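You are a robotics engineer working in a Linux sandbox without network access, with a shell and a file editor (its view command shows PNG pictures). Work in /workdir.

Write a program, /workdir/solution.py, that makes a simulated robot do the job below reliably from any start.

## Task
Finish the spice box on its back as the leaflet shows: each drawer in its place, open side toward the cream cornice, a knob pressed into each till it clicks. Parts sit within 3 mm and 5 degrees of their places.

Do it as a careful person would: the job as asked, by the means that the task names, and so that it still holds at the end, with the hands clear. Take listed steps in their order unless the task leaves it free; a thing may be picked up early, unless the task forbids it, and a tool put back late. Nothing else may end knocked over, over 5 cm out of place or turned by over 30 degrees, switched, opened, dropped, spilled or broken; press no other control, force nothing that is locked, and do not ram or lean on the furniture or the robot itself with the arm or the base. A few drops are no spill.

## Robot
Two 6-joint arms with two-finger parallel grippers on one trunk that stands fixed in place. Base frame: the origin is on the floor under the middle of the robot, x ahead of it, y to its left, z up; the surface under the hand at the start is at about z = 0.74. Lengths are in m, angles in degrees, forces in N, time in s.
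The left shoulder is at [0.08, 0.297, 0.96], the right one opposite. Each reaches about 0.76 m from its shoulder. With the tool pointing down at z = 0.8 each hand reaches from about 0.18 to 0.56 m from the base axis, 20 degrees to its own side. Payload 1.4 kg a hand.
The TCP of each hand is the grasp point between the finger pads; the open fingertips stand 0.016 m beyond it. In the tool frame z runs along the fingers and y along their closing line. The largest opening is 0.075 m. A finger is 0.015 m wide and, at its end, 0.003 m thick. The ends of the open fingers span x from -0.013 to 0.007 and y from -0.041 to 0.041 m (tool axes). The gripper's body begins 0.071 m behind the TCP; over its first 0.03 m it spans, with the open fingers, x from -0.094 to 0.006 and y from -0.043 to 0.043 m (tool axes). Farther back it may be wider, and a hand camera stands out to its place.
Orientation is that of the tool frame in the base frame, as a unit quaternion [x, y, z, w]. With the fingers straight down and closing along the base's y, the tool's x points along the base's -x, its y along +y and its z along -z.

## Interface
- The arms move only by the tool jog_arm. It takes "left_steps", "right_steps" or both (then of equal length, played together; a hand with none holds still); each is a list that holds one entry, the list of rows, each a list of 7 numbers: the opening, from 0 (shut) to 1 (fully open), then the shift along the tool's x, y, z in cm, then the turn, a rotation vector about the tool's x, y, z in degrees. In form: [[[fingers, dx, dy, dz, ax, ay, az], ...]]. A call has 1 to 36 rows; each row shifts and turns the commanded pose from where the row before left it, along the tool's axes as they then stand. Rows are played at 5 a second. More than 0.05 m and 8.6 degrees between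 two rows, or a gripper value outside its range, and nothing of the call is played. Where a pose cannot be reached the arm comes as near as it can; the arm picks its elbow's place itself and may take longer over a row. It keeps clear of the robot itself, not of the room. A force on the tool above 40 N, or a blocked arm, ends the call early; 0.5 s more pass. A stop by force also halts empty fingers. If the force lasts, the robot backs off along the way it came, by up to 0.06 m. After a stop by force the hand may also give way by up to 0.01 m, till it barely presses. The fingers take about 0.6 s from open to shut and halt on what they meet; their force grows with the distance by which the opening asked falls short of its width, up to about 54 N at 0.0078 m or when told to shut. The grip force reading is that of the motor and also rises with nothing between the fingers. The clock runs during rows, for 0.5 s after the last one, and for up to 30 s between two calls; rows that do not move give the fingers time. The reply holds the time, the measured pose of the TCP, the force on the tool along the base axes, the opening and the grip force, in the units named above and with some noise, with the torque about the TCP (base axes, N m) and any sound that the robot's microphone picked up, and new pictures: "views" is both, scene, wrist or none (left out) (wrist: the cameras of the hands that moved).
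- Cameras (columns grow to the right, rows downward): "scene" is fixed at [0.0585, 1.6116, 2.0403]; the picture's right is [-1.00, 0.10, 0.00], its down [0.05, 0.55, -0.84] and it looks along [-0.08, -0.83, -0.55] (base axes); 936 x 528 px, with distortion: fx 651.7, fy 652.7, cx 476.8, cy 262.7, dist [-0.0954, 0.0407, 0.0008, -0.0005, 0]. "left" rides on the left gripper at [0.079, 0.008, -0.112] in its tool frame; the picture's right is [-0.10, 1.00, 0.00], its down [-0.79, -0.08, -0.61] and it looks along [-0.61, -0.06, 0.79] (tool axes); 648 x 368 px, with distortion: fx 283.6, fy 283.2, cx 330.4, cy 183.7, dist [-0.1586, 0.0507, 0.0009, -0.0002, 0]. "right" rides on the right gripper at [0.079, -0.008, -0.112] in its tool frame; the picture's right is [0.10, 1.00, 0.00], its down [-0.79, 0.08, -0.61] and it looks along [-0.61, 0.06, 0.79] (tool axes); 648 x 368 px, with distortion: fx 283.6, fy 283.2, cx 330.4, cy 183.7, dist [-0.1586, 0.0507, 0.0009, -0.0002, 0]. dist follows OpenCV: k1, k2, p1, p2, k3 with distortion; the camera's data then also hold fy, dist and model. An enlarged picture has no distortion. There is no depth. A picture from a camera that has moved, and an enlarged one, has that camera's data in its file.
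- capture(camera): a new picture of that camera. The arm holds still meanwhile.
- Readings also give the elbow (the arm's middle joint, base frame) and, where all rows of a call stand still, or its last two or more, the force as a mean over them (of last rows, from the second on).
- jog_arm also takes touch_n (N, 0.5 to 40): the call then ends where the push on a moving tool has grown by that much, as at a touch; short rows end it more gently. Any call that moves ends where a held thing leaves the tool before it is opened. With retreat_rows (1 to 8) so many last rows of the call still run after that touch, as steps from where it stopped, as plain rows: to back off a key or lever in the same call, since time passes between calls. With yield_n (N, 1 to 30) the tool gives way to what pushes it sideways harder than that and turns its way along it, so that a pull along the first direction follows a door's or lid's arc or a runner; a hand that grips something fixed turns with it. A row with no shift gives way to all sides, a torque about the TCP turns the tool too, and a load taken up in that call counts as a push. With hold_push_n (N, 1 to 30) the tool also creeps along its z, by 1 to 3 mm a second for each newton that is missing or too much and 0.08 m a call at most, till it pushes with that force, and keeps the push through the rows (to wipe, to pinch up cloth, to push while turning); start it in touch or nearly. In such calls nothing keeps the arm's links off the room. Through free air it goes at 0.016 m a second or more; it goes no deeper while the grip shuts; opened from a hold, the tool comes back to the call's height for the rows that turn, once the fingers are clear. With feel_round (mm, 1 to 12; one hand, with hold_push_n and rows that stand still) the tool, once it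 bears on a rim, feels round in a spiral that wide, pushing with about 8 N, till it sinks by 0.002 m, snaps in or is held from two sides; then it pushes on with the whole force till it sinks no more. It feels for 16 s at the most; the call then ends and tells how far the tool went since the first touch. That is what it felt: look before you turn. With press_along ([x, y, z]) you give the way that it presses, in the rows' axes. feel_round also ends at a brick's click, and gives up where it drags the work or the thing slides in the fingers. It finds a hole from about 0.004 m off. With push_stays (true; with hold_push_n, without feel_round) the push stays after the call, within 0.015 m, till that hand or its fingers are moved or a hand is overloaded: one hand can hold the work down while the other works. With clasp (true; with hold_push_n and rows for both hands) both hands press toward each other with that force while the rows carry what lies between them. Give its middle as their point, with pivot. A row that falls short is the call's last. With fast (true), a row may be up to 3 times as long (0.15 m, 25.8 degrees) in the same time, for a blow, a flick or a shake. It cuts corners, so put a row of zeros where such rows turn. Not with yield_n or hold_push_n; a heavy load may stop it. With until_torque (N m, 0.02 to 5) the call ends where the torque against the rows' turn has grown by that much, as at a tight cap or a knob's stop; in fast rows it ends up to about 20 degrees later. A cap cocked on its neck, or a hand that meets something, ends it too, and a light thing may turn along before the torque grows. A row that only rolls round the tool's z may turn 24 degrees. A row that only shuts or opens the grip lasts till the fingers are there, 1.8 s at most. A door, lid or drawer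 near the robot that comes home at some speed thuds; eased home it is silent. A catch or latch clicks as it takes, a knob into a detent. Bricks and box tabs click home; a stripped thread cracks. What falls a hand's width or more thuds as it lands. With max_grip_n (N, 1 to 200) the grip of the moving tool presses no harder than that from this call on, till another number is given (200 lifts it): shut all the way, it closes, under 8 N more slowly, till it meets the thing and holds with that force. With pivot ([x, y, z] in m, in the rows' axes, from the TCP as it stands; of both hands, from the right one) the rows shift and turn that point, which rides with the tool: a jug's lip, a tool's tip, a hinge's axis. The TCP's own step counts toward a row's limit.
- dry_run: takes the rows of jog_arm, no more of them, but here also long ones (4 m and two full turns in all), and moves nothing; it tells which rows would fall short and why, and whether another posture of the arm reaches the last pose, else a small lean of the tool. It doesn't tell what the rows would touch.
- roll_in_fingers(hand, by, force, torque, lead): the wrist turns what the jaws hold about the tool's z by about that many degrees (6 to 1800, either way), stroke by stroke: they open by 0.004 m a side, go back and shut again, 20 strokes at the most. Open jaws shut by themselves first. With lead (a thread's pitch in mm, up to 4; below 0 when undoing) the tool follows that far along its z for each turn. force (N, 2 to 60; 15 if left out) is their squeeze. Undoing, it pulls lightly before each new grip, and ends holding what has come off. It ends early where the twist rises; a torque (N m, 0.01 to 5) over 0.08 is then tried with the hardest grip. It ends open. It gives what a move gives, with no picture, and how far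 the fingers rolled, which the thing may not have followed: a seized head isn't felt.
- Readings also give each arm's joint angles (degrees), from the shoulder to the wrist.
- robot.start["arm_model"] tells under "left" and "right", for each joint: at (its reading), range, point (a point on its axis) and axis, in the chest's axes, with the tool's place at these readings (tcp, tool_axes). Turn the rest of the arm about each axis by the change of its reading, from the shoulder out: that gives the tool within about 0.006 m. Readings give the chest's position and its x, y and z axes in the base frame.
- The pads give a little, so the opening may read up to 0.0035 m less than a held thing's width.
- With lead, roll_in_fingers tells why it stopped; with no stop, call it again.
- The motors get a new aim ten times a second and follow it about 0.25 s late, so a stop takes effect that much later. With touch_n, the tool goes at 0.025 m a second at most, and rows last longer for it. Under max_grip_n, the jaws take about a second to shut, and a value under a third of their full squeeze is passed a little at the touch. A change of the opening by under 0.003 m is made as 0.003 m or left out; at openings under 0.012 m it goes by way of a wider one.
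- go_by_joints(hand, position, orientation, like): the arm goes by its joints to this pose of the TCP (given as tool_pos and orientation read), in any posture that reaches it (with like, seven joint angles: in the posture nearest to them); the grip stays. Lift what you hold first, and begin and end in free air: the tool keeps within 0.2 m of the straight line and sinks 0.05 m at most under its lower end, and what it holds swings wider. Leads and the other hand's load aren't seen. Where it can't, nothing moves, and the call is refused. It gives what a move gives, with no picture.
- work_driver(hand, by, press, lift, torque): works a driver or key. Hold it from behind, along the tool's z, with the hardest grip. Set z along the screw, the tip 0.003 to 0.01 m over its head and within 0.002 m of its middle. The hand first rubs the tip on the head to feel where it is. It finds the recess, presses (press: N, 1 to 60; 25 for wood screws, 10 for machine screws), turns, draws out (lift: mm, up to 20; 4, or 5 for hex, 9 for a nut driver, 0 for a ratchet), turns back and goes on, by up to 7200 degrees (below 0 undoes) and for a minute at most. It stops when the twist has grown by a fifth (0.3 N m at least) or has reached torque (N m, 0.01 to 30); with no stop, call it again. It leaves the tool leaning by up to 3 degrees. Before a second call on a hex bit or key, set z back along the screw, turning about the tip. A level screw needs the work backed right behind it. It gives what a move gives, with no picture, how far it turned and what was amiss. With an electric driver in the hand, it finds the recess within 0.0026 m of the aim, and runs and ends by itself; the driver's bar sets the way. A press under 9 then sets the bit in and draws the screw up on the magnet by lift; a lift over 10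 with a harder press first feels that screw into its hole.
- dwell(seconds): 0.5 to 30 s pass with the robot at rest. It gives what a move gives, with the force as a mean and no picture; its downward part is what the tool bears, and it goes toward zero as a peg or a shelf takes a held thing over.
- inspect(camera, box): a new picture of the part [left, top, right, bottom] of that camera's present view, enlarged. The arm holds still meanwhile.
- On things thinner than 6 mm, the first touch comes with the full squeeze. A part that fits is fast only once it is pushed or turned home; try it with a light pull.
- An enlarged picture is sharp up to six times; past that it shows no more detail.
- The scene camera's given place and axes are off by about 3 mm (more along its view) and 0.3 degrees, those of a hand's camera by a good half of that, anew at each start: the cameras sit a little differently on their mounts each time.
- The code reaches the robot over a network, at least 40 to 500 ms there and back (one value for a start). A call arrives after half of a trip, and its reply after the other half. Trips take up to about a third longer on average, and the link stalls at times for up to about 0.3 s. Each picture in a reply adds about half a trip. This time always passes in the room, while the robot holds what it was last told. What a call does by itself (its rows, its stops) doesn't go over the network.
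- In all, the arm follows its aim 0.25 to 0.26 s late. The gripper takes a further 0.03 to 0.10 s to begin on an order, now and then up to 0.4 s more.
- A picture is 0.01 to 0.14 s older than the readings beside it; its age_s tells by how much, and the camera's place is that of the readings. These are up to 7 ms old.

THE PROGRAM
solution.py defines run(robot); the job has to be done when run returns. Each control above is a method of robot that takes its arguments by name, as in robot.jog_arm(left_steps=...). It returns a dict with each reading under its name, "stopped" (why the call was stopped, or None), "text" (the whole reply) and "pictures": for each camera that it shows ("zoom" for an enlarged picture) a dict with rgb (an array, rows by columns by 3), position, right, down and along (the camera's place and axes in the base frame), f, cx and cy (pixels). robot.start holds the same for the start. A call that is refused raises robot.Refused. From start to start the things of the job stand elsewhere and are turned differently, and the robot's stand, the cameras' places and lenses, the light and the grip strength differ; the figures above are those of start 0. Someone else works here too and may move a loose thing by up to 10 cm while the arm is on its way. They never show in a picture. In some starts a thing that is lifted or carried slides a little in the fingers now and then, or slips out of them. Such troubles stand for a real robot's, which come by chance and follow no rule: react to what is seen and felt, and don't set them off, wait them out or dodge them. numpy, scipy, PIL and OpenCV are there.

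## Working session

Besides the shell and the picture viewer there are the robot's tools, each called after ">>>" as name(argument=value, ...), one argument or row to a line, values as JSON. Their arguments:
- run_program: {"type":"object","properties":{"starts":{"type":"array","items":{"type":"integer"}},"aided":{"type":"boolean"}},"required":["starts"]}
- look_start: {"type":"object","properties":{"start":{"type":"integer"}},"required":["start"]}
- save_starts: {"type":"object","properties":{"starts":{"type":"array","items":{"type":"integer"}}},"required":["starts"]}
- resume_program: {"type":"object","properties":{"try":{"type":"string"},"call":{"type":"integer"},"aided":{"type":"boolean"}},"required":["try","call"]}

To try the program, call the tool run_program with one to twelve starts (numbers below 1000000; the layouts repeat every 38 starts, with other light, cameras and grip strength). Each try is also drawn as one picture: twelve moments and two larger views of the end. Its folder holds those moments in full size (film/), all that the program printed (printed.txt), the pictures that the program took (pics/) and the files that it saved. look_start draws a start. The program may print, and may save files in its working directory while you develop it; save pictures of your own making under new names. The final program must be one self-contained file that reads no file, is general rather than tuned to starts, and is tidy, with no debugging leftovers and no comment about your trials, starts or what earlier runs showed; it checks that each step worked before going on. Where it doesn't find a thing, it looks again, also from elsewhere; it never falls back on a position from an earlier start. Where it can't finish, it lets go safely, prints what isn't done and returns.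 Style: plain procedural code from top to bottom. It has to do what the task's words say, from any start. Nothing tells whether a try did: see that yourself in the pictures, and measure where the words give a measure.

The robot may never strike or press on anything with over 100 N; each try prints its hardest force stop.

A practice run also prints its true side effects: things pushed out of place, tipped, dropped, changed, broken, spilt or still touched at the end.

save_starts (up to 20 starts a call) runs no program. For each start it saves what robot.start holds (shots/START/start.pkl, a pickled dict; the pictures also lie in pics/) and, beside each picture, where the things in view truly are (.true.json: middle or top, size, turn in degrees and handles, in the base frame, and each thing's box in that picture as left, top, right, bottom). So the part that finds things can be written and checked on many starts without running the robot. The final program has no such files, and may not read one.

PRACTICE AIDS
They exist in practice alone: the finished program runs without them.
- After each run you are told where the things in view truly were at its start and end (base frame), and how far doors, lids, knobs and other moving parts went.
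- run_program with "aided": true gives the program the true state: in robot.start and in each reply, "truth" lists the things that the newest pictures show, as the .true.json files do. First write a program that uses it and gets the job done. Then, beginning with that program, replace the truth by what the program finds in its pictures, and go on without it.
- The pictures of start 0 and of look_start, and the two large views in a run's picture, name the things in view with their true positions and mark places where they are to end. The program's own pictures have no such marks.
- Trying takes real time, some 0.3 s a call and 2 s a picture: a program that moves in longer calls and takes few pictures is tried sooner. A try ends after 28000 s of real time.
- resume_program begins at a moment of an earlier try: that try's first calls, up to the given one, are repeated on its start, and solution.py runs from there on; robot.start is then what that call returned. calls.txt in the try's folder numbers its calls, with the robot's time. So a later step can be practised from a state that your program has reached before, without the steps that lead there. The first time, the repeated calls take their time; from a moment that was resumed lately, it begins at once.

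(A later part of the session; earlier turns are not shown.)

>>> run_program(
  starts=[3,5,19,24,4,7,0,18],
  aided=true,
)

```text
start 3: the program crashed; ended at 679 s after 266 calls; force stops 0; side effects: none; picture: runs/025_start3/film.png
truly, at the start (base frame, m): blue spice drawer middle [0.527, -0.257, 0.784], turned 33.0 degrees; teal spice drawer middle [0.428, 0.352, 0.775], turned 70.0 degrees; green spice drawer middle [0.35, -0.41, 0.784], turned 29.0 degrees; yellow spice drawer middle [0.475, 0.251, 0.784], turned 16.0 degrees; purple spice drawer middle [0.319, -0.318, 0.784], turned 132.0 degrees; orange spice drawer middle [0.573, 0.21, 0.784], turned -80.0 degrees; cream spice drawer middle [0.519, 0.125, 0.784], turned -176.0 degrees; wooden peg knob middle [0.489, 0.34, 0.749], turned 110.0 degrees; wooden peg knob middle [0.446, -0.253, 0.758], turned -121.0 degrees; wooden peg knob middle [0.341, 0.13, 0.758], turned 96.0 degrees; wooden peg knob middle [0.452, 0.122, 0.758], turned -121.0 degrees; wooden peg knob middle [0.289, 0.157, 0.758], turned -90.0 degrees; wooden peg knob middle [0.484, -0.334, 0.758], turned -24.0 degrees; wooden peg knob middle [0.505, -0.419, 0.758], turned -142.0 degrees; spice box middle [0.478, -0.078, 0.791], turned -90.0 degrees; spice box work board middle [0.435, -0.078, 0.75], turned -90.0 degrees
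truly, at the end (base frame, m): blue spice drawer middle [0.492, 0.005, 0.79], turned -90.0 degrees; teal spice drawer middle [0.492, -0.051, 0.79], turned -90.0 degrees; green spice drawer middle [0.493, -0.105, 0.79], turned -90.0 degrees; yellow spice drawer middle [0.493, -0.16, 0.79], turned -89.0 degrees; purple spice drawer middle [0.319, -0.318, 0.784], turned 132.0 degrees; orange spice drawer middle [0.573, 0.21, 0.784], turned -80.0 degrees; cream spice drawer middle [0.519, 0.125, 0.784], turned -176.0 degrees; wooden peg knob middle [0.489, 0.34, 0.749], turned 110.0 degrees; wooden peg knob middle [0.446, -0.253, 0.758], turned -121.0 degrees; wooden peg knob middle [0.341, 0.13, 0.758], turned 96.0 degrees; wooden peg knob middle [0.452, 0.122, 0.758], turned -121.0 degrees; wooden peg knob middle [0.289, 0.158, 0.758], turned -90.0 degrees; wooden peg knob middle [0.484, -0.334, 0.758], turned -24.0 degrees; wooden peg knob middle [0.505, -0.419, 0.758], turned -142.0 degrees; spice box middle [0.478, -0.078, 0.791], turned -90.0 degrees; spice box work board middle [0.435, -0.078, 0.75], turned -90.0 degrees
Traceback (most recent call last):
  File "solution.py", line 2206, in run
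    do_all(job, job.drawers)
    ~~~~~~^^^^^^^^^^^^^^^^^^
  File "solution.py", line 2193, in do_all
    thing.done = place(job, thing)
                 ~~~~~^^^^^^^^^^^^
  File "solution.py", line 2143, in place
    if seat_drawer(job, thing):
       ~~~~~~~~~~~^^^^^^^^^^^^
  File "solution.py", line 2012, in seat_drawer
    follow_box(job, job.active)
    ~~~~~~~~~~^^^^^^^^^^^^^^^^^
  File "solution.py", line 1863, in follow_box
    marks = np.c_[lattice((-0.14, -0.2), (0.14, 0.2), 0.04), np.zeros(88)]
            ~~~~~^^^^^^^^^^^^^^^^^^^^^^^^^^^^^^^^^^^^^^^^^^^^^^^^^^^^^^^^^
ValueError: all the input array dimensions except for the concatenation axis must match exactly, but along dimension 0, the array at index 0 has size 99 and the array at index 1 has size 88

start 5: the program crashed; ended at 326 s after 146 calls; force stops 0; side effects: none; picture: runs/025_start5/film.png
truly, at the start (base frame, m): blue spice drawer middle [0.267, -0.396, 0.784], turned -14.0 degrees; teal spice drawer middle [0.543, 0.012, 0.784], turned -46.0 degrees; green spice drawer middle [0.489, -0.468, 0.784], turned 120.0 degrees; yellow spice drawer middle [0.468, 0.269, 0.763], turned 15.0 degrees; purple spice drawer middle [0.405, -0.389, 0.784], turned 24.0 degrees; orange spice drawer middle [0.512, 0.124, 0.784], turned 90.0 degrees; cream spice drawer middle [0.337, 0.105, 0.784], turned 105.0 degrees; wooden peg knob middle [0.384, -0.018, 0.758], turned -90.0 degrees; wooden peg knob middle [0.234, 0.16, 0.758], turned -94.0 degrees; wooden peg knob middle [0.224, -0.104, 0.758], turned -81.0 degrees; wooden peg knob middle [0.386, -0.448, 0.758], turned 0.0 degrees; wooden peg knob middle [0.387, -0.328, 0.758], turned 65.0 degrees; wooden peg knob middle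 [0.368, -0.505, 0.758], turned 170.0 degrees; wooden peg knob middle [0.238, -0.479, 0.758], turned 68.0 degrees; spice box middle [0.428, -0.178, 0.791], turned -90.0 degrees; spice box work board middle [0.385, -0.178, 0.75], turned -90.0 degrees
truly, at the end (base frame, m): blue spice drawer middle [0.261, -0.412, 0.784], turned -113.0 degrees; teal spice drawer middle [0.543, 0.012, 0.784], turned -46.0 degrees; green spice drawer middle [0.489, -0.468, 0.784], turned 120.0 degrees; yellow spice drawer middle [0.468, 0.269, 0.763], turned 15.0 degrees; purple spice drawer middle [0.478, -0.411, 0.784], turned 22.0 degrees; orange spice drawer middle [0.512, 0.124, 0.784], turned 90.0 degrees; cream spice drawer middle [0.337, 0.105, 0.784], turned 105.0 degrees; wooden peg knob middle [0.384, -0.018, 0.758], turned -90.0 degrees; wooden peg knob middle [0.234, 0.16, 0.758], turned -94.0 degrees; wooden peg knob middle [0.224, -0.104, 0.758], turned -81.0 degrees; wooden peg knob middle [0.386, -0.448, 0.758], turned 0.0 degrees; wooden peg knob middle [0.387, -0.328, 0.758], turned 65.0 degrees; wooden peg knob middle [0.368, -0.505, 0.758], turned 170.0 degrees; wooden peg knob middle [0.238, -0.479, 0.758], turned 68.0 degrees; spice box work board middle [0.385, -0.178, 0.75], turned -90.0 degrees; spice box middle [0.428, -0.178, 0.791], turned -90.0 degrees
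Traceback (most recent call last):
  File "solution.py", line 2206, in run
    do_all(job, job.drawers)
    ~~~~~~^^^^^^^^^^^^^^^^^^
  File "solution.py", line 2193, in do_all
    thing.done = place(job, thing)
                 ~~~~~^^^^^^^^^^^^
  File "solution.py", line 2143, in place
    if seat_drawer(job, thing):
       ~~~~~~~~~~~^^^^^^^^^^^^
  File "solution.py", line 2012, in seat_drawer
    follow_box(job, job.active)
    ~~~~~~~~~~^^^^^^^^^^^^^^^^^
  File "solution.py", line 1863, in follow_box
    marks = np.c_[lattice((-0.14, -0.2), (0.14, 0.2), 0.04), np.zeros(88)]
            ~~~~~^^^^^^^^^^^^^^^^^^^^^^^^^^^^^^^^^^^^^^^^^^^^^^^^^^^^^^^^^
ValueError: all the input array dimensions except for the concatenation axis must match exactly, but along dimension 0, the array at index 0 has size 99 and the array at index 1 has size 88

start 19: the program crashed; ended at 240 s after 101 calls; force stops 0; side effects: none; picture: runs/025_start19/film.png
truly, at the start (base frame, m): blue spice drawer middle [0.372, -0.393, 0.784], turned 151.0 degrees; teal spice drawer middle [0.433, 0.27, 0.784], turned 166.0 degrees; green spice drawer middle [0.384, -0.216, 0.784], turned 92.0 degrees; yellow spice drawer middle [0.203, 0.329, 0.784], turned 81.0 degrees; purple spice drawer middle [0.215, -0.24, 0.784], turned -53.0 degrees; orange spice drawer middle [0.305, 0.154, 0.784], turned -117.0 degrees; cream spice drawer middle [0.329, 0.357, 0.784], turned -65.0 degrees; wooden peg knob middle [0.486, 0.32, 0.758], turned 69.0 degrees; wooden peg knob middle [0.451, 0.131, 0.758], turned 127.0 degrees; wooden peg knob middle [0.25, -0.032, 0.758], turned 109.0 degrees; wooden peg knob middle [0.259, -0.355, 0.758], turned -77.0 degrees; wooden peg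 knob middle [0.209, -0.306, 0.758], turned -166.0 degrees; wooden peg knob middle [0.181, -0.035, 0.758], turned -158.0 degrees; spice box middle [0.378, -0.028, 0.791], turned -90.0 degrees; spice box work board middle [0.335, -0.028, 0.75], turned -90.0 degrees; spice box leaflet middle [0.69, -0.005, 0.873], turned -103.0 degrees
truly, at the end (base frame, m): blue spice drawer middle [0.347, -0.348, 0.772], turned -49.0 degrees; teal spice drawer middle [0.433, 0.27, 0.784], turned 166.0 degrees; green spice drawer middle [0.384, -0.216, 0.784], turned 92.0 degrees; yellow spice drawer middle [0.203, 0.329, 0.784], turned 81.0 degrees; purple spice drawer middle [0.215, -0.24, 0.784], turned -53.0 degrees; orange spice drawer middle [0.305, 0.154, 0.784], turned -117.0 degrees; cream spice drawer middle [0.329, 0.357, 0.784], turned -65.0 degrees; wooden peg knob middle [0.25, -0.032, 0.758], turned 109.0 degrees; wooden peg knob middle [0.259, -0.355, 0.758], turned -77.0 degrees; wooden peg knob middle [0.209, -0.306, 0.758], turned -166.0 degrees; wooden peg knob middle [0.181, -0.035, 0.758], turned -158.0 degrees; spice box middle [0.378, -0.028, 0.791], turned -90.0 degrees; spice box work board middle [0.335, -0.028, 0.75], turned -90.0 degrees
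Traceback (most recent call last):
  File "solution.py", line 2206, in run
    do_all(job, job.drawers)
    ~~~~~~^^^^^^^^^^^^^^^^^^
  File "solution.py", line 2193, in do_all
    thing.done = place(job, thing)
                 ~~~~~^^^^^^^^^^^^
  File "solution.py", line 2143, in place
    if seat_drawer(job, thing):
       ~~~~~~~~~~~^^^^^^^^^^^^
  File "solution.py", line 2012, in seat_drawer
    follow_box(job, job.active)
    ~~~~~~~~~~^^^^^^^^^^^^^^^^^
  File "solution.py", line 1863, in follow_box
    marks = np.c_[lattice((-0.14, -0.2), (0.14, 0.2), 0.04), np.zeros(88)]
            ~~~~~^^^^^^^^^^^^^^^^^^^^^^^^^^^^^^^^^^^^^^^^^^^^^^^^^^^^^^^^^
ValueError: all the input array dimensions except for the concatenation axis must match exactly, but along dimension 0, the array at index 0 has size 99 and the array at index 1 has size 88

start 24: the program ran to its end; ended at 2935 s after 1007 calls; force stops 0; side effects: spice knob0 is still touched; picture: runs/025_start24/film.png
truly, at the start (base frame, m): blue spice drawer middle [0.264, -0.222, 0.784], turned 169.0 degrees; teal spice drawer middle [0.273, 0.278, 0.784], turned 101.0 degrees; green spice drawer middle [0.315, -0.423, 0.784], turned -78.0 degrees; yellow spice drawer middle [0.42, 0.335, 0.784], turned -50.0 degrees; purple spice drawer middle [0.264, -0.301, 0.784], turned 79.0 degrees; orange spice drawer middle [0.476, 0.218, 0.784], turned 21.0 degrees; cream spice drawer middle [0.293, 0.367, 0.784], turned 150.0 degrees; wooden peg knob middle [0.177, -0.116, 0.758], turned 155.0 degrees; wooden peg knob middle [0.432, 0.127, 0.758], turned -143.0 degrees; wooden peg knob middle [0.389, 0.13, 0.758], turned 124.0 degrees; wooden peg knob middle [0.193, -0.016, 0.758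], turned 85.0 degrees; wooden peg knob middle [0.212, -0.233, 0.758], turned -70.0 degrees; wooden peg knob middle [0.219, 0.19, 0.758], turned 70.0 degrees; wooden peg knob middle [0.417, -0.186, 0.758], turned 6.0 degrees; spice box middle [0.378, -0.028, 0.791], turned -90.0 degrees; spice box work board middle [0.335, -0.028, 0.75], turned -90.0 degrees
truly, at the end (base frame, m): blue spice drawer middle [0.392, 0.055, 0.79], turned -90.0 degrees; teal spice drawer middle [0.392, 0.0, 0.79], turned -90.0 degrees; purple spice drawer middle [0.337, 0.045, 0.79], turned -89.0 degrees; orange spice drawer middle [0.337, -0.028, 0.79], turned -90.0 degrees; cream spice drawer middle [0.338, -0.102, 0.79], turned -90.0 degrees; wooden peg knob middle [0.392, 0.055, 0.831], turned 164.0 degrees; wooden peg knob middle [0.19, -0.056, 0.758], turned -23.0 degrees; wooden peg knob middle [0.338, -0.102, 0.831], turned 97.0 degrees; wooden peg knob middle [0.392, 0.0, 0.831], turned 142.0 degrees
Not done: the purple drawer has no knob.
Not done: the orange drawer has no knob.
1007 2934.8 432 MB 564 s cpu

start 4: the program crashed; ended at 169 s after 74 calls; force stops 0; side effects: none; picture: runs/025_start4/film.png
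truly, at the start (base frame, m): blue spice drawer middle [0.389, -0.541, 0.784], turned -146.0 degrees; teal spice drawer middle [0.462, 0.024, 0.784], turned -155.0 degrees; green spice drawer middle [0.33, -0.438, 0.784], turned 35.0 degrees; yellow spice drawer middle [0.218, 0.201, 0.784], turned 117.0 degrees; purple spice drawer middle [0.419, -0.46, 0.784], turned 162.0 degrees; orange spice drawer middle [0.406, 0.176, 0.784], turned 75.0 degrees; cream spice drawer middle [0.225, 0.067, 0.784], turned -90.0 degrees; wooden peg knob middle [0.31, 0.158, 0.758], turned -136.0 degrees; wooden peg knob middle [0.355, 0.027, 0.758], turned 123.0 degrees; wooden peg knob middle [0.185, -0.349, 0.758], turned -168.0 degrees; wooden peg knob middle [0.265, -0.146, 0.758], turned 93.0 degrees; wooden peg knob middle [0.233, -0.401, 0.758], turned -175.0 degrees; wooden peg knob middle [0.189, -0.298, 0.758], turned 120.0 degrees; spice box middle [0.378, -0.178, 0.791], turned -90.0 degrees; spice box work board middle [0.335, -0.178, 0.75], turned -90.0 degrees; spice box leaflet middle [0.651, -0.133, 0.873], turned -85.0 degrees
truly, at the end (base frame, m): blue spice drawer middle [0.389, -0.541, 0.784], turned -146.0 degrees; teal spice drawer middle [0.462, 0.024, 0.784], turned -155.0 degrees; green spice drawer middle [0.33, -0.438, 0.784], turned 35.0 degrees; yellow spice drawer middle [0.218, 0.201, 0.784], turned 117.0 degrees; purple spice drawer middle [0.419, -0.46, 0.784], turned 162.0 degrees; orange spice drawer middle [0.406, 0.176, 0.784], turned 75.0 degrees; cream spice drawer middle [0.225, 0.067, 0.784], turned -90.0 degrees; wooden peg knob middle [0.185, -0.349, 0.758], turned -168.0 degrees; wooden peg knob middle [0.233, -0.401, 0.758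], turned -175.0 degrees; wooden peg knob middle [0.189, -0.298, 0.758], turned 120.0 degrees; spice box middle [0.378, -0.178, 0.791], turned -90.0 degrees; spice box work board middle [0.335, -0.178, 0.75], turned -90.0 degrees; spice box leaflet middle [0.651, -0.133, 0.873], turned -85.0 degrees
Traceback (most recent call last):
  File "solution.py", line 2206, in run
    do_all(job, job.drawers)
    ~~~~~~^^^^^^^^^^^^^^^^^^
  File "solution.py", line 2193, in do_all
    thing.done = place(job, thing)
                 ~~~~~^^^^^^^^^^^^
  File "solution.py", line 2124, in place
    if not is_knob and not study_sides(job, thing):
                           ~~~~~~~~~~~^^^^^^^^^^^^
  File "solution.py", line 1633, in study_sides
    shown = in_view(arm.lens, pixels(arm.lens, carried(inverse(cameras), grid)))
  File "solution.py", line 577, in in_view
    return sample(shot.free, spots, False) > 0
           ~~~~~~^^^^^^^^^^^^^^^^^^^^^^^^^
  File "solution.py", line 571, in sample
    values = cv2.remap(image, grid, None, cv2.INTER_LINEAR if smooth else cv2.INTER_NEAREST,
cv2.error: OpenCV(4.12.0) /io/opencv/modules/imgproc/src/imgwarp.cpp:1703: error: (-215:Assertion failed) !_map1.empty() in function 'remap'

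start 7: the program crashed; ended at 468 s after 160 calls; force stops 0; side effects: none; picture: runs/025_start7/film.png
truly, at the start (base frame, m): blue spice drawer middle [0.529, -0.349, 0.784], turned -175.0 degrees; teal spice drawer middle [0.553, 0.17, 0.784], turned 150.0 degrees; green spice drawer middle [0.471, -0.541, 0.784], turned -78.0 degrees; yellow spice drawer middle [0.408, 0.255, 0.775], turned 179.0 degrees; purple spice drawer middle [0.326, -0.466, 0.784], turned 66.0 degrees; orange spice drawer middle [0.423, 0.119, 0.784], turned -27.0 degrees; cream spice drawer middle [0.29, 0.18, 0.784], turned 97.0 degrees; wooden peg knob middle [0.466, 0.23, 0.752], turned 106.0 degrees; wooden peg knob middle [0.31, 0.066, 0.758], turned 86.0 degrees; wooden peg knob middle [0.524, -0.023, 0.758], turned -68.0 degrees; wooden peg knob middle [0.303, 0.01, 0.758], turned 107.0 degrees; wooden peg knob middle [0.292, -0.06, 0.758], turned 109.0 degrees; wooden peg knob middle [0.291, -0.1, 0.76], turned 155.0 degrees; wooden peg knob middle [0.359, -0.105, 0.758], turned 151.0 degrees; spice box middle [0.478, -0.178, 0.791], turned -90.0 degrees; spice box work board middle [0.435, -0.178, 0.75], turned -90.0 degrees
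truly, at the end (base frame, m): blue spice drawer middle [0.492, -0.096, 0.79], turned -91.0 degrees; teal spice drawer middle [0.553, 0.17, 0.784], turned 150.0 degrees; green spice drawer middle [0.471, -0.541, 0.784], turned -78.0 degrees; yellow spice drawer middle [0.408, 0.255, 0.775], turned 179.0 degrees; purple spice drawer middle [0.326, -0.466, 0.784], turned 66.0 degrees; orange spice drawer middle [0.423, 0.119, 0.784], turned -27.0 degrees; cream spice drawer middle [0.29, 0.18, 0.784], turned 97.0 degrees; wooden peg knob middle [0.466, 0.23, 0.752], turned 106.0 degrees; wooden peg knob middle [0.31, 0.066, 0.758], turned 86.0 degrees; wooden peg knob middle [0.524, -0.023, 0.758], turned -68.0 degrees; wooden peg knob middle [0.303, 0.01, 0.758], turned 107.0 degrees; wooden peg knob middle [0.292, -0.06, 0.758], turned 109.0 degrees; wooden peg knob middle [0.291, -0.1, 0.76], turned 155.0 degrees; wooden peg knob middle [0.359, -0.105, 0.758], turned 151.0 degrees; spice box middle [0.478, -0.178, 0.791], turned -90.0 degrees; spice box work board middle [0.435, -0.178, 0.75], turned -90.0 degrees
Traceback (most recent call last):
  File "solution.py", line 2206, in run
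    do_all(job, job.drawers)
    ~~~~~~^^^^^^^^^^^^^^^^^^
  File "solution.py", line 2193, in do_all
    thing.done = place(job, thing)
                 ~~~~~^^^^^^^^^^^^
  File "solution.py", line 2143, in place
    if seat_drawer(job, thing):
       ~~~~~~~~~~~^^^^^^^^^^^^
  File "solution.py", line 2012, in seat_drawer
    follow_box(job, job.active)
    ~~~~~~~~~~^^^^^^^^^^^^^^^^^
  File "solution.py", line 1863, in follow_box
    marks = np.c_[lattice((-0.14, -0.2), (0.14, 0.2), 0.04), np.zeros(88)]
            ~~~~~^^^^^^^^^^^^^^^^^^^^^^^^^^^^^^^^^^^^^^^^^^^^^^^^^^^^^^^^^
ValueError: all the input array dimensions except for the concatenation axis must match exactly, but along dimension 0, the array at index 0 has size 99 and the array at index 1 has size 88

start 0: the program crashed; ended at 596 s after 250 calls; force stops 0; side effects: none; picture: runs/025_start0/film.png
truly, at the start (base frame, m): blue spice drawer middle [0.513, -0.213, 0.784], turned 69.0 degrees; teal spice drawer middle [0.48, 0.268, 0.784], turned -45.0 degrees; green spice drawer middle [0.368, -0.373, 0.784], turned 26.0 degrees; yellow spice drawer middle [0.573, 0.351, 0.784], turned -43.0 degrees; purple spice drawer middle [0.556, -0.333, 0.784], turned -22.0 degrees; orange spice drawer middle [0.443, 0.402, 0.78], turned -66.0 degrees; cream spice drawer middle [0.362, 0.286, 0.784], turned 87.0 degrees; wooden peg knob middle [0.428, 0.194, 0.758], turned 61.0 degrees; wooden peg knob middle [0.341, -0.087, 0.758], turned -117.0 degrees; wooden peg knob middle [0.373, 0.158, 0.758], turned 23.0 degrees; wooden peg knob middle [0.326, -0.128, 0.758], turned -146.0 degrees; wooden peg knob middle [0.697, -0.024, 0.749], turned -167.0 degrees; wooden peg knob middle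 [0.556, 0.118, 0.758], turned -82.0 degrees; wooden peg knob middle [0.63, -0.239, 0.758], turned -8.0 degrees; spice box middle [0.528, -0.028, 0.791], turned -90.0 degrees; spice box work board middle [0.485, -0.028, 0.75], turned -90.0 degrees
truly, at the end (base frame, m): blue spice drawer middle [0.542, 0.055, 0.79], turned -90.0 degrees; teal spice drawer middle [0.542, 0.0, 0.79], turned -90.0 degrees; green spice drawer middle [0.542, -0.056, 0.79], turned -90.0 degrees; yellow spice drawer middle [0.542, -0.111, 0.79], turned -90.0 degrees; purple spice drawer middle [0.556, -0.333, 0.784], turned -22.0 degrees; orange spice drawer middle [0.443, 0.402, 0.78], turned -67.0 degrees; cream spice drawer middle [0.362, 0.286, 0.784], turned 87.0 degrees; wooden peg knob middle [0.428, 0.194, 0.758], turned 61.0 degrees; wooden peg knob middle [0.34, -0.087, 0.758], turned -117.0 degrees; wooden peg knob middle [0.373, 0.158, 0.758], turned 23.0 degrees; wooden peg knob middle [0.326, -0.128, 0.758], turned -146.0 degrees; wooden peg knob middle [0.697, -0.024, 0.749], turned -167.0 degrees; wooden peg knob middle [0.556, 0.118, 0.758], turned -82.0 degrees; wooden peg knob middle [0.63, -0.239, 0.758], turned -8.0 degrees; spice box middle [0.527, -0.028, 0.791], turned -90.0 degrees; spice box work board middle [0.485, -0.028, 0.75], turned -90.0 degrees
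Traceback (most recent call last):
  File "solution.py", line 2206, in run
    do_all(job, job.drawers)
    ~~~~~~^^^^^^^^^^^^^^^^^^
  File "solution.py", line 2193, in do_all
    thing.done = place(job, thing)
                 ~~~~~^^^^^^^^^^^^
  File "solution.py", line 2143, in place
    if seat_drawer(job, thing):
       ~~~~~~~~~~~^^^^^^^^^^^^
  File "solution.py", line 2012, in seat_drawer
    follow_box(job, job.active)
    ~~~~~~~~~~^^^^^^^^^^^^^^^^^
  File "solution.py", line 1863, in follow_box
    marks = np.c_[lattice((-0.14, -0.2), (0.14, 0.2), 0.04), np.zeros(88)]
            ~~~~~^^^^^^^^^^^^^^^^^^^^^^^^^^^^^^^^^^^^^^^^^^^^^^^^^^^^^^^^^
ValueError: all the input array dimensions except for the concatenation axis must match exactly, but along dimension 0, the array at index 0 has size 99 and the array at index 1 has size 88

start 18: the program crashed; ended at 264 s after 99 calls; force stops 0; side effects: none; picture: runs/025_start18/film.png
truly, at the start (base frame, m): blue spice drawer middle [0.542, -0.211, 0.784], turned 112.0 degrees; teal spice drawer middle [0.503, 0.138, 0.784], turned 91.0 degrees; green spice drawer middle [0.445, -0.337, 0.784], turned -42.0 degrees; yellow spice drawer middle [0.428, 0.423, 0.763], turned -17.0 degrees; purple spice drawer middle [0.322, -0.228, 0.784], turned 76.0 degrees; orange spice drawer middle [0.429, 0.265, 0.784], turned -61.0 degrees; cream spice drawer middle [0.31, 0.368, 0.784], turned -126.0 degrees; wooden peg knob middle [0.234, 0.028, 0.758], turned 63.0 degrees; wooden peg knob middle [0.596, -0.057, 0.749], turned -131.0 degrees; wooden peg knob middle [0.259, 0.302, 0.758], turned 95.0 degrees; wooden peg knob middle [0.35, 0.257, 0.758], turned 90.0 degrees; wooden peg knob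 middle [0.21, -0.266, 0.749], turned 171.0 degrees; wooden peg knob middle [0.251, 0.175, 0.758], turned -76.0 degrees; wooden peg knob middle [0.288, -0.304, 0.758], turned -4.0 degrees; spice box middle [0.428, -0.028, 0.791], turned -90.0 degrees; spice box work board middle [0.385, -0.028, 0.75], turned -90.0 degrees
truly, at the end (base frame, m): blue spice drawer middle [0.44, 0.052, 0.79], turned -90.0 degrees; teal spice drawer middle [0.503, 0.138, 0.784], turned 91.0 degrees; green spice drawer middle [0.445, -0.337, 0.784], turned -42.0 degrees; yellow spice drawer middle [0.428, 0.423, 0.763], turned -17.0 degrees; purple spice drawer middle [0.322, -0.228, 0.784], turned 76.0 degrees; orange spice drawer middle [0.429, 0.265, 0.784], turned -61.0 degrees; cream spice drawer middle [0.31, 0.368, 0.784], turned -126.0 degrees; wooden peg knob middle [0.234, 0.028, 0.758], turned 63.0 degrees; wooden peg knob middle [0.596, -0.057, 0.749], turned -131.0 degrees; wooden peg knob middle [0.259, 0.302, 0.758], turned 95.0 degrees; wooden peg knob middle [0.35, 0.257, 0.758], turned 90.0 degrees; wooden peg knob middle [0.21, -0.266, 0.749], turned 171.0 degrees; wooden peg knob middle [0.251, 0.175, 0.758], turned -76.0 degrees; wooden peg knob middle [0.288, -0.304, 0.758], turned -4.0 degrees; spice box middle [0.425, -0.03, 0.791], turned -90.0 degrees; spice box work board middle [0.385, -0.028, 0.75], turned -90.0 degrees
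Traceback (most recent call last):
  File "solution.py", line 2206, in run
    do_all(job, job.drawers)
    ~~~~~~^^^^^^^^^^^^^^^^^^
  File "solution.py", line 2193, in do_all
    thing.done = place(job, thing)
                 ~~~~~^^^^^^^^^^^^
  File "solution.py", line 2143, in place
    if seat_drawer(job, thing):
       ~~~~~~~~~~~^^^^^^^^^^^^
  File "solution.py", line 2012, in seat_drawer
    follow_box(job, job.active)
    ~~~~~~~~~~^^^^^^^^^^^^^^^^^
  File "solution.py", line 1863, in follow_box
    marks = np.c_[lattice((-0.14, -0.2), (0.14, 0.2), 0.04), np.zeros(88)]
            ~~~~~^^^^^^^^^^^^^^^^^^^^^^^^^^^^^^^^^^^^^^^^^^^^^^^^^^^^^^^^^
ValueError: all the input array dimensions except for the concatenation axis must match exactly, but along dimension 0, the array at index 0 has size 99 and the array at index 1 has size 88
```

```bash
cd /workdir; for s in 3 7 0 18; do echo "== $s"; tail -n 14 runs/025_start$s/log.txt | cut -c1-220; done; grep -h "in cell" runs/025_*/log.txt | cut -c1-150
```

```text
== 3
[235]   see yellow zoom 1.4 hits 71 share 0.83 [ 0.13 -0.36  0.76 -0.77  1.84 -0.82] [-104.24  310.19   -8.63]
[241]   settle 4 [ 0.38  0.34 -0.65  1.95  1.9   2.27]
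[245]   settle 3 [-0.24  0.45 -0.28 -0.47  0.68  0.08]
[246]   take True 45.0 [-0.   -0.33 -0.56  0.04 -0.85 -0.59]
[249]   anchor right blur 5 hits 138 share 0.93 [ 0.   -0.07 -0.02 -0.08 -0.78 -0.09]
[250]   held yellow zoom 1.5 hits 48 share 0.94 of 1 [-0.08  1.28  0.04  1.97  0.06  1.44]
[255]   settle 4 [ 0.54 -0.17 -0.34 -0.53  2.23 -2.23]
[256]   dipped [-3.28 -5.91 -5.41]
[258]   lowered [1 1 0] -8 [0.37 0.08 0.64] [ 1.71  2.52 -3.01] [ 2.9  1.6 -1.2]
[259]   lowered [1 1 0] -18 [ 0.53 -0.05  0.6 ] [1.68 3.   0.  ] [-3.5 -1.2  3.1]
[260]   lowered [1 1 0] -34 [-0.01 -0.15  0.77] [ 1.44  1.26 -0.18] [ 0.  -0.1  2.3]
[261]   lowered [1 1 0] -50.0 [ 0.12 -0.07  0.41] [1.65 0.76 1.47] [-1.9  0.2  5.1]
[265]   anchor right blur 6 hits 178 share 0.66 [ 0.03 -0.37  0.21  0.69  0.35 -0.41]
[266]   in cell share 0.71 54 hole 0.56 unlike 12.19 [ 0.72 -0.2  -0.07]
== 7
[128]   see blue zoom 1.3 hits 68 share 0.96 [-0.2   0.87  0.01 -0.12 -0.08  0.88] [  85.73 -222.36  -52.14]
[133]   settle 3 [ 0.   -0.08 -0.14  0.76 -1.22  0.15]
[139]   settle 5 [ 0.12  0.13  0.02  0.02  0.34 -0.77]
[140]   take True 45.199999999999996 [-0.15 -0.03 -0.1   0.51  0.07 -1.11]
[143]   anchor right blur 5 hits 100 share 0.89 [-0.03  0.45  0.59 -0.48  1.03 -1.29]
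[144]   held blue zoom 1.5 hits 44 share 0.85 of 1 [-0.27  0.97  0.22  2.18  0.7  -0.46]
[149]   settle 4 [ 0.66 -0.86 -0.12  2.14  0.71 -1.12]
[150]   dipped [-4.49  2.94 -4.14]
[152]   lowered [ 1 -1  0] -8 [ 0.03 -0.61 -0.8 ] [ 2.04 -3.06  1.74] [-0.6  1.3  2.2]
[153]   lowered [ 1 -1  0] -18 [ 0.06 -0.64 -0.74] [ 2.02 -2.34  3.04] [-0.4  0.4  1.9]
[154]   lowered [ 1 -1  0] -34 [ 0.24 -0.98 -0.23] [1.66 2.06 8.99] [-3.7 -0.8  7.6]
[155]   lowered [ 1 -1  0] -50.0 [ 0.37 -1.08 -0.52] [3.24 0.75 7.8 ] [-1.5  0.   5.1]
[159]   anchor right blur 6 hits 203 share 0.83 [-0.04 -0.24  0.09  1.12  0.62  0.95]
[160]   in cell share 0.82 62 hole 0.56 unlike 13.37 [-0.26  0.34  0.15]
== 0
[224]   see yellow zoom 1.2 hits 80 share 0.95 [-0.18  0.49 -0.83  1.04 -0.3  -0.92] [ 59.61 378.76  -5.8 ]
[229]   settle 3 [-0.08  0.32 -0.09 -0.98 -0.22 -1.65]
[232]   settle 2 [ 0.06  0.39 -0.07 -0.39  0.22 -0.84]
[233]   take True 45.199999999999996 [ 0.1  -0.26 -0.35 -1.05 -0.47 -0.27]
[236]   anchor left blur 5 hits 96 share 0.86 [-0.02 -0.02  0.1   0.02  1.27 -0.22]
[237]   held yellow zoom 1.6 hits 44 share 0.83 of 1 [0.02 1.19 0.38 0.89 0.93 0.45]
[239]   settle 1 [-0.3  -0.23  0.23  0.86  0.97 -2.46]
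[240]   dipped [-4.04 -3.66 -5.03]
[242]   lowered [1 1 0] -8 [-0.38  0.22  0.29] [1.65 2.75 2.21] [ 3.6 -6.2 -0.2]
[243]   lowered [1 1 0] -18 [0.31 0.16 0.32] [ 1.15  2.86 -0.17] [-0.6 -1.5  3.1]
[244]   lowered [1 1 0] -34 [-0.3   0.03  0.03] [-1.11 -1.2   3.15] [ 0.4 -0.3  1.3]
[245]   lowered [1 1 0] -50.0 [ 0.15 -0.06 -0.05] [0.66 0.8  1.51] [-0.6 -1.3  2.9]
[249]   anchor left blur 5 hits 201 share 0.85 [-0.03 -0.38  0.54  0.02  0.62 -0.62]
[250]   in cell share 0.74 56 hole 0.31 unlike 12.19 [ 0.64  0.03 -0.09]
== 18
[70] MOVE blue right cost 1.49 to blue [ 127.64 -183.08   -5.69] [27.5 82.5 25. ] tilt 23.0 24.0 True 148.2
[72]   see blue zoom 1.5 hits 102 share 0.88 [ 0.07  0.07  0.04 -0.01  1.57 -0.91] [ 128.24 -184.53   -6.61]
[77]   settle 3 [ 0.07 -0.45 -0.24  1.74 -0.23  0.19]
[82]   settle 4 [ 0.1  -0.04  0.17  0.42 -0.03 -0.94]
[83]   take True 45.4 [ 0.13 -0.08  0.14 -0.31 -0.38 -1.05]
[86]   anchor right blur 5 hits 87 share 0.86 [ 0.01 -0.05 -0.02  0.48  0.32  0.4 ]
[87]   held blue zoom 1.8 hits 74 share 0.80 of 1 [-0.11 -0.08  0.15 -0.14 -0.68  0.94]
[89]   settle 1 [ 0.75 -0.51 -0.1   1.12 -0.22 -1.95]
[90]   dipped [ 1.06  2.65 -5.23]
[92]   lowered [-1 -1  0] -8 [-0.38  0.95 -0.25] [-4.78 -3.88 -0.81] [-5.3 -3.5 -1.8]
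[93]   lowered [-1 -1  0] -18 [-0.42  0.94  0.  ] [-5.27 -3.1  -0.91] [-1.   1.1  2.3]
[94]   lowered [-1 -1  0] -34 [-0.27  0.71 -0.29] [-3.23 -2.56  0.15] [-0.9  1.2  2.1]
[95]   lowered [-1 -1  0] -45.00000000000001 [-0.38  0.79 -0.01] [-3.68 -2.24  2.28] [-0.4 -0.1  2.6]
[99]   anchor right blur 5 hits 56 share 0.36 [-0.18  0.07  0.13 -1.68  0.26 -1.22]
[150]   in cell share 0.88 67 hole 0.38 unlike 0.02 [-0.65  0.88  5.69]
[163]   in cell share 0.62 47 hole 0.69 unlike 0.08 [-0.3   0.98  0.6 ]
[191]   in cell share 0.86 65 hole 0.38 unlike 0.10 [ 0.5   0.42 -0.58]
[219]   in cell share 0.88 67 hole 0.50 unlike 0.05 [ 0.04 -0.22 -2.29]
[250]   in cell share 0.74 56 hole 0.31 unlike 12.19 [ 0.64  0.03 -0.09]
[106]   in cell share 0.83 63 hole 0.44 unlike 0.05 [-0.82  0.63  0.72]
[137]   in cell share 0.63 48 hole 0.56 unlike 0.12 [0.3  0.79 2.72]
[152]   in cell share 0.78 59 hole 0.56 unlike 0.02 [0.16 0.56 3.65]
[183]   in cell share 0.89 68 hole 0.69 unlike 0.04 [ 0.28  0.19 -1.47]
[213]   in cell share 0.88 67 hole 0.38 unlike 0.04 [ 0.47 -0.03 -0.51]
[242]   in cell share 0.86 76 hole 0.56 unlike 0.09 [ 0.48 -0.29  0.77]
[270]   in cell share 0.84 74 hole 0.75 unlike 0.01 [-0.48 -0.01 -0.96]
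[327]   in cell share 0.88 77 hole 0.31 unlike 0.00 [-0.6  -0.07 -0.42]
[114]   in cell share 0.84 64 hole 0.44 unlike 0.06 [-1.25  0.39  1.35]
[147]   in cell share 0.82 62 hole 0.62 unlike 0.19 [ 0.17 -0.09 -0.65]
[181]   in cell share 0.88 67 hole 0.44 unlike 0.03 [0.52 0.81 1.76]
[266]   in cell share 0.71 54 hole 0.56 unlike 12.19 [ 0.72 -0.2  -0.07]
[146]   in cell share 0.00 0 hole 0.00 unlike 13.37 [0. 0. 0.]
[160]   in cell share 0.82 62 hole 0.56 unlike 13.37 [-0.26  0.34  0.15]
```

```bash
cd /workdir; for s in 5 19 4; do echo "== $s"; grep -n -A200 "DUMP ready" runs/025_start$s/log.txt | grep -v settle | cut -c1-200 | tail -n 45; done
```

```text
== 5
56:[68] DUMP ready
57-[68] MOVE blue right cost 1.09 to blue [-147.9  -218.37   -6.05] [27.5 82.5 20. ] tilt 1.0 0.0 True 139.4
58-[70]   see blue zoom 2.0 hits 91 share 0.78 [-0.46  0.3  -0.15  0.63 -0.71 -1.58] [-147.07 -217.92   -7.63]
61-[80]   take True 45.1 [ 0.5  -0.06 -0.41 -0.31 -1.17 -0.71]
62-[83]   anchor right blur 3 hits 209 share 0.94 [ 0.01  0.1  -0.02 -0.6  -0.15  0.36]
63-[84]   held blue zoom 2.1 hits 71 share 0.74 of 2 [-0.38  0.36  0.25  0.03  0.14  1.31]
65-[90]   dipped [ 2.52  3.14 -0.19]
66-[94]   anchor right blur 3 hits 212 share 0.96 [ 0.08  0.05  0.06 -0.42  1.24  0.01]
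67-[95]   held blue zoom 2.1 hits 74 share 0.78 of 5 [  2.44 -27.73   0.58   3.65  -1.12  -2.03]
68-[95]   no entry [inf inf inf inf] [-6.92  0.7  -6.09]
69-[98]   held blue zoom 1.8 hits 73 share 0.75 of 1 [ -0.05  -0.05   0.06   0.47   1.59 -12.25]
72-[105]   see blue zoom 1.6 hits 65 share 0.56 [ 0.05 -1.72  0.12  8.35 -7.45  0.01] [-118.51 -257.31   -5.99]
73-[105] MOVE blue right cost 1.06 to blue [-118.51 -257.31   -5.99] [27.5 82.5 20. ] tilt 1.0 0.0 True 246.0
74-[107]   see blue zoom 1.8 hits 14 share 0.12 [0.07 0.26 0.27 0.49 1.1  0.71] [-117.64 -256.49   -5.26]
75-[107]   LOST blue
76-[109]   anchor right blur 2 hits 129 share 0.88 [ 0.04  0.04 -0.02 -0.76  0.59 -0.27]
77-[111]   anchor right blur 2 hits 61 share 0.86 [ 0.09 -0.01 -0.11 -0.16 -0.12  0.26]
78-[113]   anchor right blur 2 hits 30 share 0.77 [-0.    0.01  0.01 -0.49 -0.09 -0.1 ]
79-[113]   found purple 0.62 [  63.03 -233.92  -40.81] tint [ 0.29 -0.61]
80-[113]   found blue 0.56 [-160.71 -237.78  -40.17] tint [-0.34 -0.61]
81-[115]   see blue zoom 1.7 hits 114 share 0.74 [-0.65  0.55 -0.02 -2.62 -4.55 -2.18] [-157.62 -242.09   -7.36]
82-[115]   sides blue [ 0.    0.   -0.8  -1.01]
83-[117]   see blue zoom 1.5 hits 109 share 0.76 [-0.25 -0.23  0.14 -3.98 -5.43  1.07] [-161.02 -236.27   -6.38]
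84-[117]   sides blue [ 0.8  -0.8  -1.01 -0.8 ]
85-[117] MOVE blue right cost 1.06 to blue [-161.02 -236.27   -6.38] [27.5 82.5 20. ] tilt 1.0 0.0 True 280.7
86-[119]   see blue zoom 1.8 hits 90 share 0.77 [ 0.75  0.21 -0.47  3.1  -0.97 -2.12] [-158.55 -238.41   -8.46]
89-[127]   take True 45.1 [-0.09  0.01 -0.3   0.95  0.23  0.03]
90-[130]   anchor right blur 3 hits 214 share 0.93 [ 0.08  0.09 -0.06 -0.34 -0.19 -0.07]
91-[131]   held blue zoom 2.1 hits 80 share 0.82 of 3 [  0.02 -25.64   0.2    1.39   1.84  -8.28]
92-[131]   no entry [inf inf inf inf] [-2.87 -1.82 -0.57]
93-[134]   held blue zoom 1.9 hits 78 share 0.80 of 1 [ 0.8  -0.09  0.16  0.2  -3.74 -0.45]
96-[143]   see blue zoom 1.5 hits 11 share 0.17 [-0.1  -0.29  2.23 -3.98  1.36 -1.69] [-128.29 -244.64   -7.69]
97-[143]   LOST blue
98-[145]   anchor right blur 2 hits 138 share 0.88 [-0.02 -0.05 -0.    0.55 -0.21  0.28]
99-[146]   in cell share 0.00 0 hole 0.00 unlike 13.37 [0. 0. 0.]
== 19
59:[74] DUMP ready
60-[76]   see blue zoom 2.4 hits 113 share 0.73 [ 0.07 -0.27 -0.01 -1.71  2.35 -1.23] [   8.98 -363.74   -5.91]
61-[76]   sides blue [ 0.8   0.   -0.9  -3.07]
62-[78]   see blue zoom 2.1 hits 95 share 0.61 [ 0.21 -0.56  0.41  0.48 -3.45 -0.6 ] [   5.72 -362.5    -6.5 ]
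63-[78]   sides blue [ 1.36 -0.58 -0.9  -3.07]
64-[78] MOVE blue right cost 1.24 to blue [   5.72 -362.5    -6.5 ] [27.5 82.5 20. ] tilt 24.0 24.0 True 194.6
65-[80]   see blue zoom 1.4 hits 100 share 0.86 [ 0.05  0.86 -0.17  3.6   1.94  0.02] [   5.72 -366.59   -6.44]
68-[86]   take True 45.1 [-0.11 -0.24 -0.08 -0.68  0.07 -0.21]
69-[89]   anchor right blur 4 hits 186 share 0.93 [ 0.04  0.13  0.07 -0.3   0.81  0.03]
70-[90]   held blue zoom 1.8 hits 75 share 0.82 of 7 [  2.69 -51.21   1.27   7.72   0.89  -6.86]
71-[90]   no entry [inf inf inf inf] [-6.54 -0.68  3.96]
72-[93]   held blue zoom 1.6 hits 70 share 0.73 of 1 [ 0.77 -0.03 -0.14 -0.11  0.29  0.06]
75-[99]   see blue zoom 1.3 hits 27 share 0.43 [-0.04 -0.04 -6.33 -8.92 -3.76 -0.82] [ -16.03 -313.23   -6.82]
76-[99]   LOST blue
77-[101]   anchor right blur 3 hits 19 share 0.95 [ 0.05  0.05 -0.02 -1.63 -0.28  0.12]
== 4
59:[74] DUMP ready
```

```bash
cd /workdir; cat dev/show.py; cat dev/v1.py; ls runs/025_start5 runs/025_start5/s runs/025_start5/film; sed -n 57,200p runs/025_start5/log.txt | grep -E "settle|!" | cut -c1-200; sed -n 85,106p runs/025_start5/calls.txt | cut -c1-200
```

```text
import sys; sys.path.insert(0,'/workdir')
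from solution import *
def tile(ims,cols,path='/workdir/v/a.png',scale=1):
    ims=[cv2.resize(i,None,fx=scale,fy=scale,interpolation=cv2.INTER_AREA) if scale!=1 else i for i in ims]
    h=max(i.shape[0] for i in ims); w=max(i.shape[1] for i in ims); G=np.zeros((-(-len(ims)//cols)*h,cols*w,3),np.uint8)
    for k,i in enumerate(ims): G[k//cols*h:k//cols*h+i.shape[0],k%cols*w:k%cols*w+i.shape[1]]=i
    cv2.imwrite(path,G[...,::-1])
def load_shot(run,n):
    d=pickle.load(open(f'{run}/s/{n:04d}.pkl','rb')); s=SimpleNamespace(**d); s.rgb=cv2.imdecode(s.rgb,-1); s.free=cv2.imdecode(s.free,-1)
    s.tone=cv2.GaussianBlur(np.sqrt(s.rgb.astype(np.float32)/255),(0,0),0.7*s.grain); s.id=n; return s
def label(im,t):
    im=im.copy(); cv2.putText(im,str(t),(4,14),0,0.5,(255,255,0),1); return im
def dots(im,uv,c=(0,255,255)):
    for u in uv: cv2.circle(im,tuple(np.round(u).astype(int).tolist()),1,c,-1)
    return im
import glob,json
def truth(start):
    th={}
    for f in glob.glob(f'/workdir/shots/{start%38}/pics/*.true.json'):
        for t in json.load(open(f))['things']: th[(t['name'],tuple(t['centre']))]=t
    b=np.array([t for t in th.values() if t['name']=='spice box'][0]['centre'])-[0.013,0,-0.034]
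    return [dict(t,centre=np.array(t['centre'])-b) for t in th.values()],b
def fresh(job):
    job.drawers=[SimpleNamespace(name=n,shape=NARROW if x>0 else WIDE,pose=None,done=False) for n,(x,y) in CELLS.items()]
    job.knobs=[SimpleNamespace(name='knob',shape=KNOB,pose=None,done=False) for _ in range(7)]
    job.leaflet=shift((0.16,0,TABLE))
    for a in job.arms: a.board_tint=board_tint([s for s in job.shots if s.arm is a])
def compare(job,st):
    th,b=truth(st)
    for d in job.drawers:
        t=[t for t in th if d.name in t['name']][0]
        if d.pose is None: print(d.name,'LOST'); continue
        e=(middle(d)-t['centre'])/MM; dy=(np.arctan2(d.pose[1,0],d.pose[0,0])/DEG-t['yaw']-90+180)%360-180
        print(f" {d.name}:{length(e):.1f} {dy:.0f}",d.votes,'' if side_known(d) else '?',f"t{t['tilt']}" if t['tilt'] else '',end='')
    print()
    for k in job.knobs:
        if k.pose is None: print(' LOST',end=''); continue
        c=carried(k.pose,np.array([0,0,-.009])); t=min([t for t in th if 'knob' in t['name']],key=lambda t:length(t['centre']-c))
        print((c-t['centre'])/MM,f"{(np.arctan2(k.pose[1,2],k.pose[0,2])/DEG-t['yaw'])%360:.0f} {np.arccos(k.pose[2,2])/DEG:.0f};",end='')
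    print()
def upgrade(job):
    if isinstance(job.leaflet,list): job.leaflet=shift((0.2,0,TABLE)); job.drawers=[]; job.knobs=[]; job.surveyed=True
    if not hasattr(job,'board'): job.board=np.eye(4); job.ready=True
    for a in job.arms: a.time=0
    if not hasattr(job.arms[0],"body"): find_trunk(job)
    return job
_undump=undump
def undump(p): return upgrade(_undump(p))
from show import *
run=sys.argv[1]; ids=[int(a) for a in sys.argv[2:]]
tile([label(load_shot(run,n).rgb,n) for n in ids],2 if len(ids)<7 else 3)
runs/025_start5:
calls.txt
film
film.png
log.txt
pics
printed.txt
ready.pkl
s
solution.py
trails.pkl

runs/025_start5/film:
00_0s.png
01_19s.png
02_42s.png
03_56s.png
04_76s.png
05_98s.png
06_123s.png
07_176s.png
08_213s.png
09_237s.png
10_291s.png
11_326s.png

runs/025_start5/s:
0005.pkl
0007.pkl
0009.pkl
0011.pkl
0013.pkl
0015.pkl
0017.pkl
0019.pkl
0021.pkl
0023.pkl
0025.pkl
0027.pkl
0029.pkl
0031.pkl
0033.pkl
0035.pkl
0038.pkl
0040.pkl
0042.pkl
0044.pkl
0046.pkl
0048.pkl
0050.pkl
0052.pkl
0054.pkl
0056.pkl
0058.pkl
0060.pkl
0062.pkl
0064.pkl
0066.pkl
0068.pkl
0070.pkl
0083.pkl
0084.pkl
0094.pkl
0095.pkl
0098.pkl
0105.pkl
0107.pkl
0109.pkl
0111.pkl
0113.pkl
0115.pkl
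0117.pkl
0119.pkl
0130.pkl
0131.pkl
0134.pkl
0143.pkl
0145.pkl
0146.pkl
[72]   settle 0 [-0.18  0.07  0.77 -0.16  0.09 -1.6 ]
[79]   settle 6 [ 0.05  0.44 -0.38 -0.87 -0.08 -0.41]
[89]   settle 4 [ 0.18 -0.69 -0.17  3.4   1.31  3.76]
[99]   settle 0 [ 0.17  0.38 -0.22 -2.61 -2.45 -0.7 ]
[100]   settle 1 [ 0.23  0.42  0.05 -2.01 -1.05 -1.12]
[121]   settle 0 [ 0.28  0.21 -0.12 -1.55 -0.14 -0.34]
[126]   settle 4 [-0.08  0.11 -0.26  0.45 -0.49 -0.03]
[135]   settle 0 [-0.07  0.24  0.48  0.09  2.49 -2.75]
[138]   settle 3 [-0.07  0.26 -0.05 -1.03  0.66 -2.99]
85 215.5 s jog_arm
86 216.4 s jog_arm
87 217.4 s jog_arm
88 223.0 s jog_arm
89 223.9 s jog_arm
90 225.9 s jog_arm
91 226.9 s jog_arm
92 228.8 s jog_arm
93 230.7 s jog_arm
94 230.7 s capture
95 231.0 s inspect
96 233.1 s jog_arm
97 237.0 s jog_arm
98 237.1 s inspect
99 238.3 s jog_arm
100 239.3 s jog_arm
101 241.1 s jog_arm
102 242.4 s jog_arm
103 244.6 s jog_arm
104 246.0 s jog_arm
105 246.0 s inspect
106 249.0 s jog_arm
```

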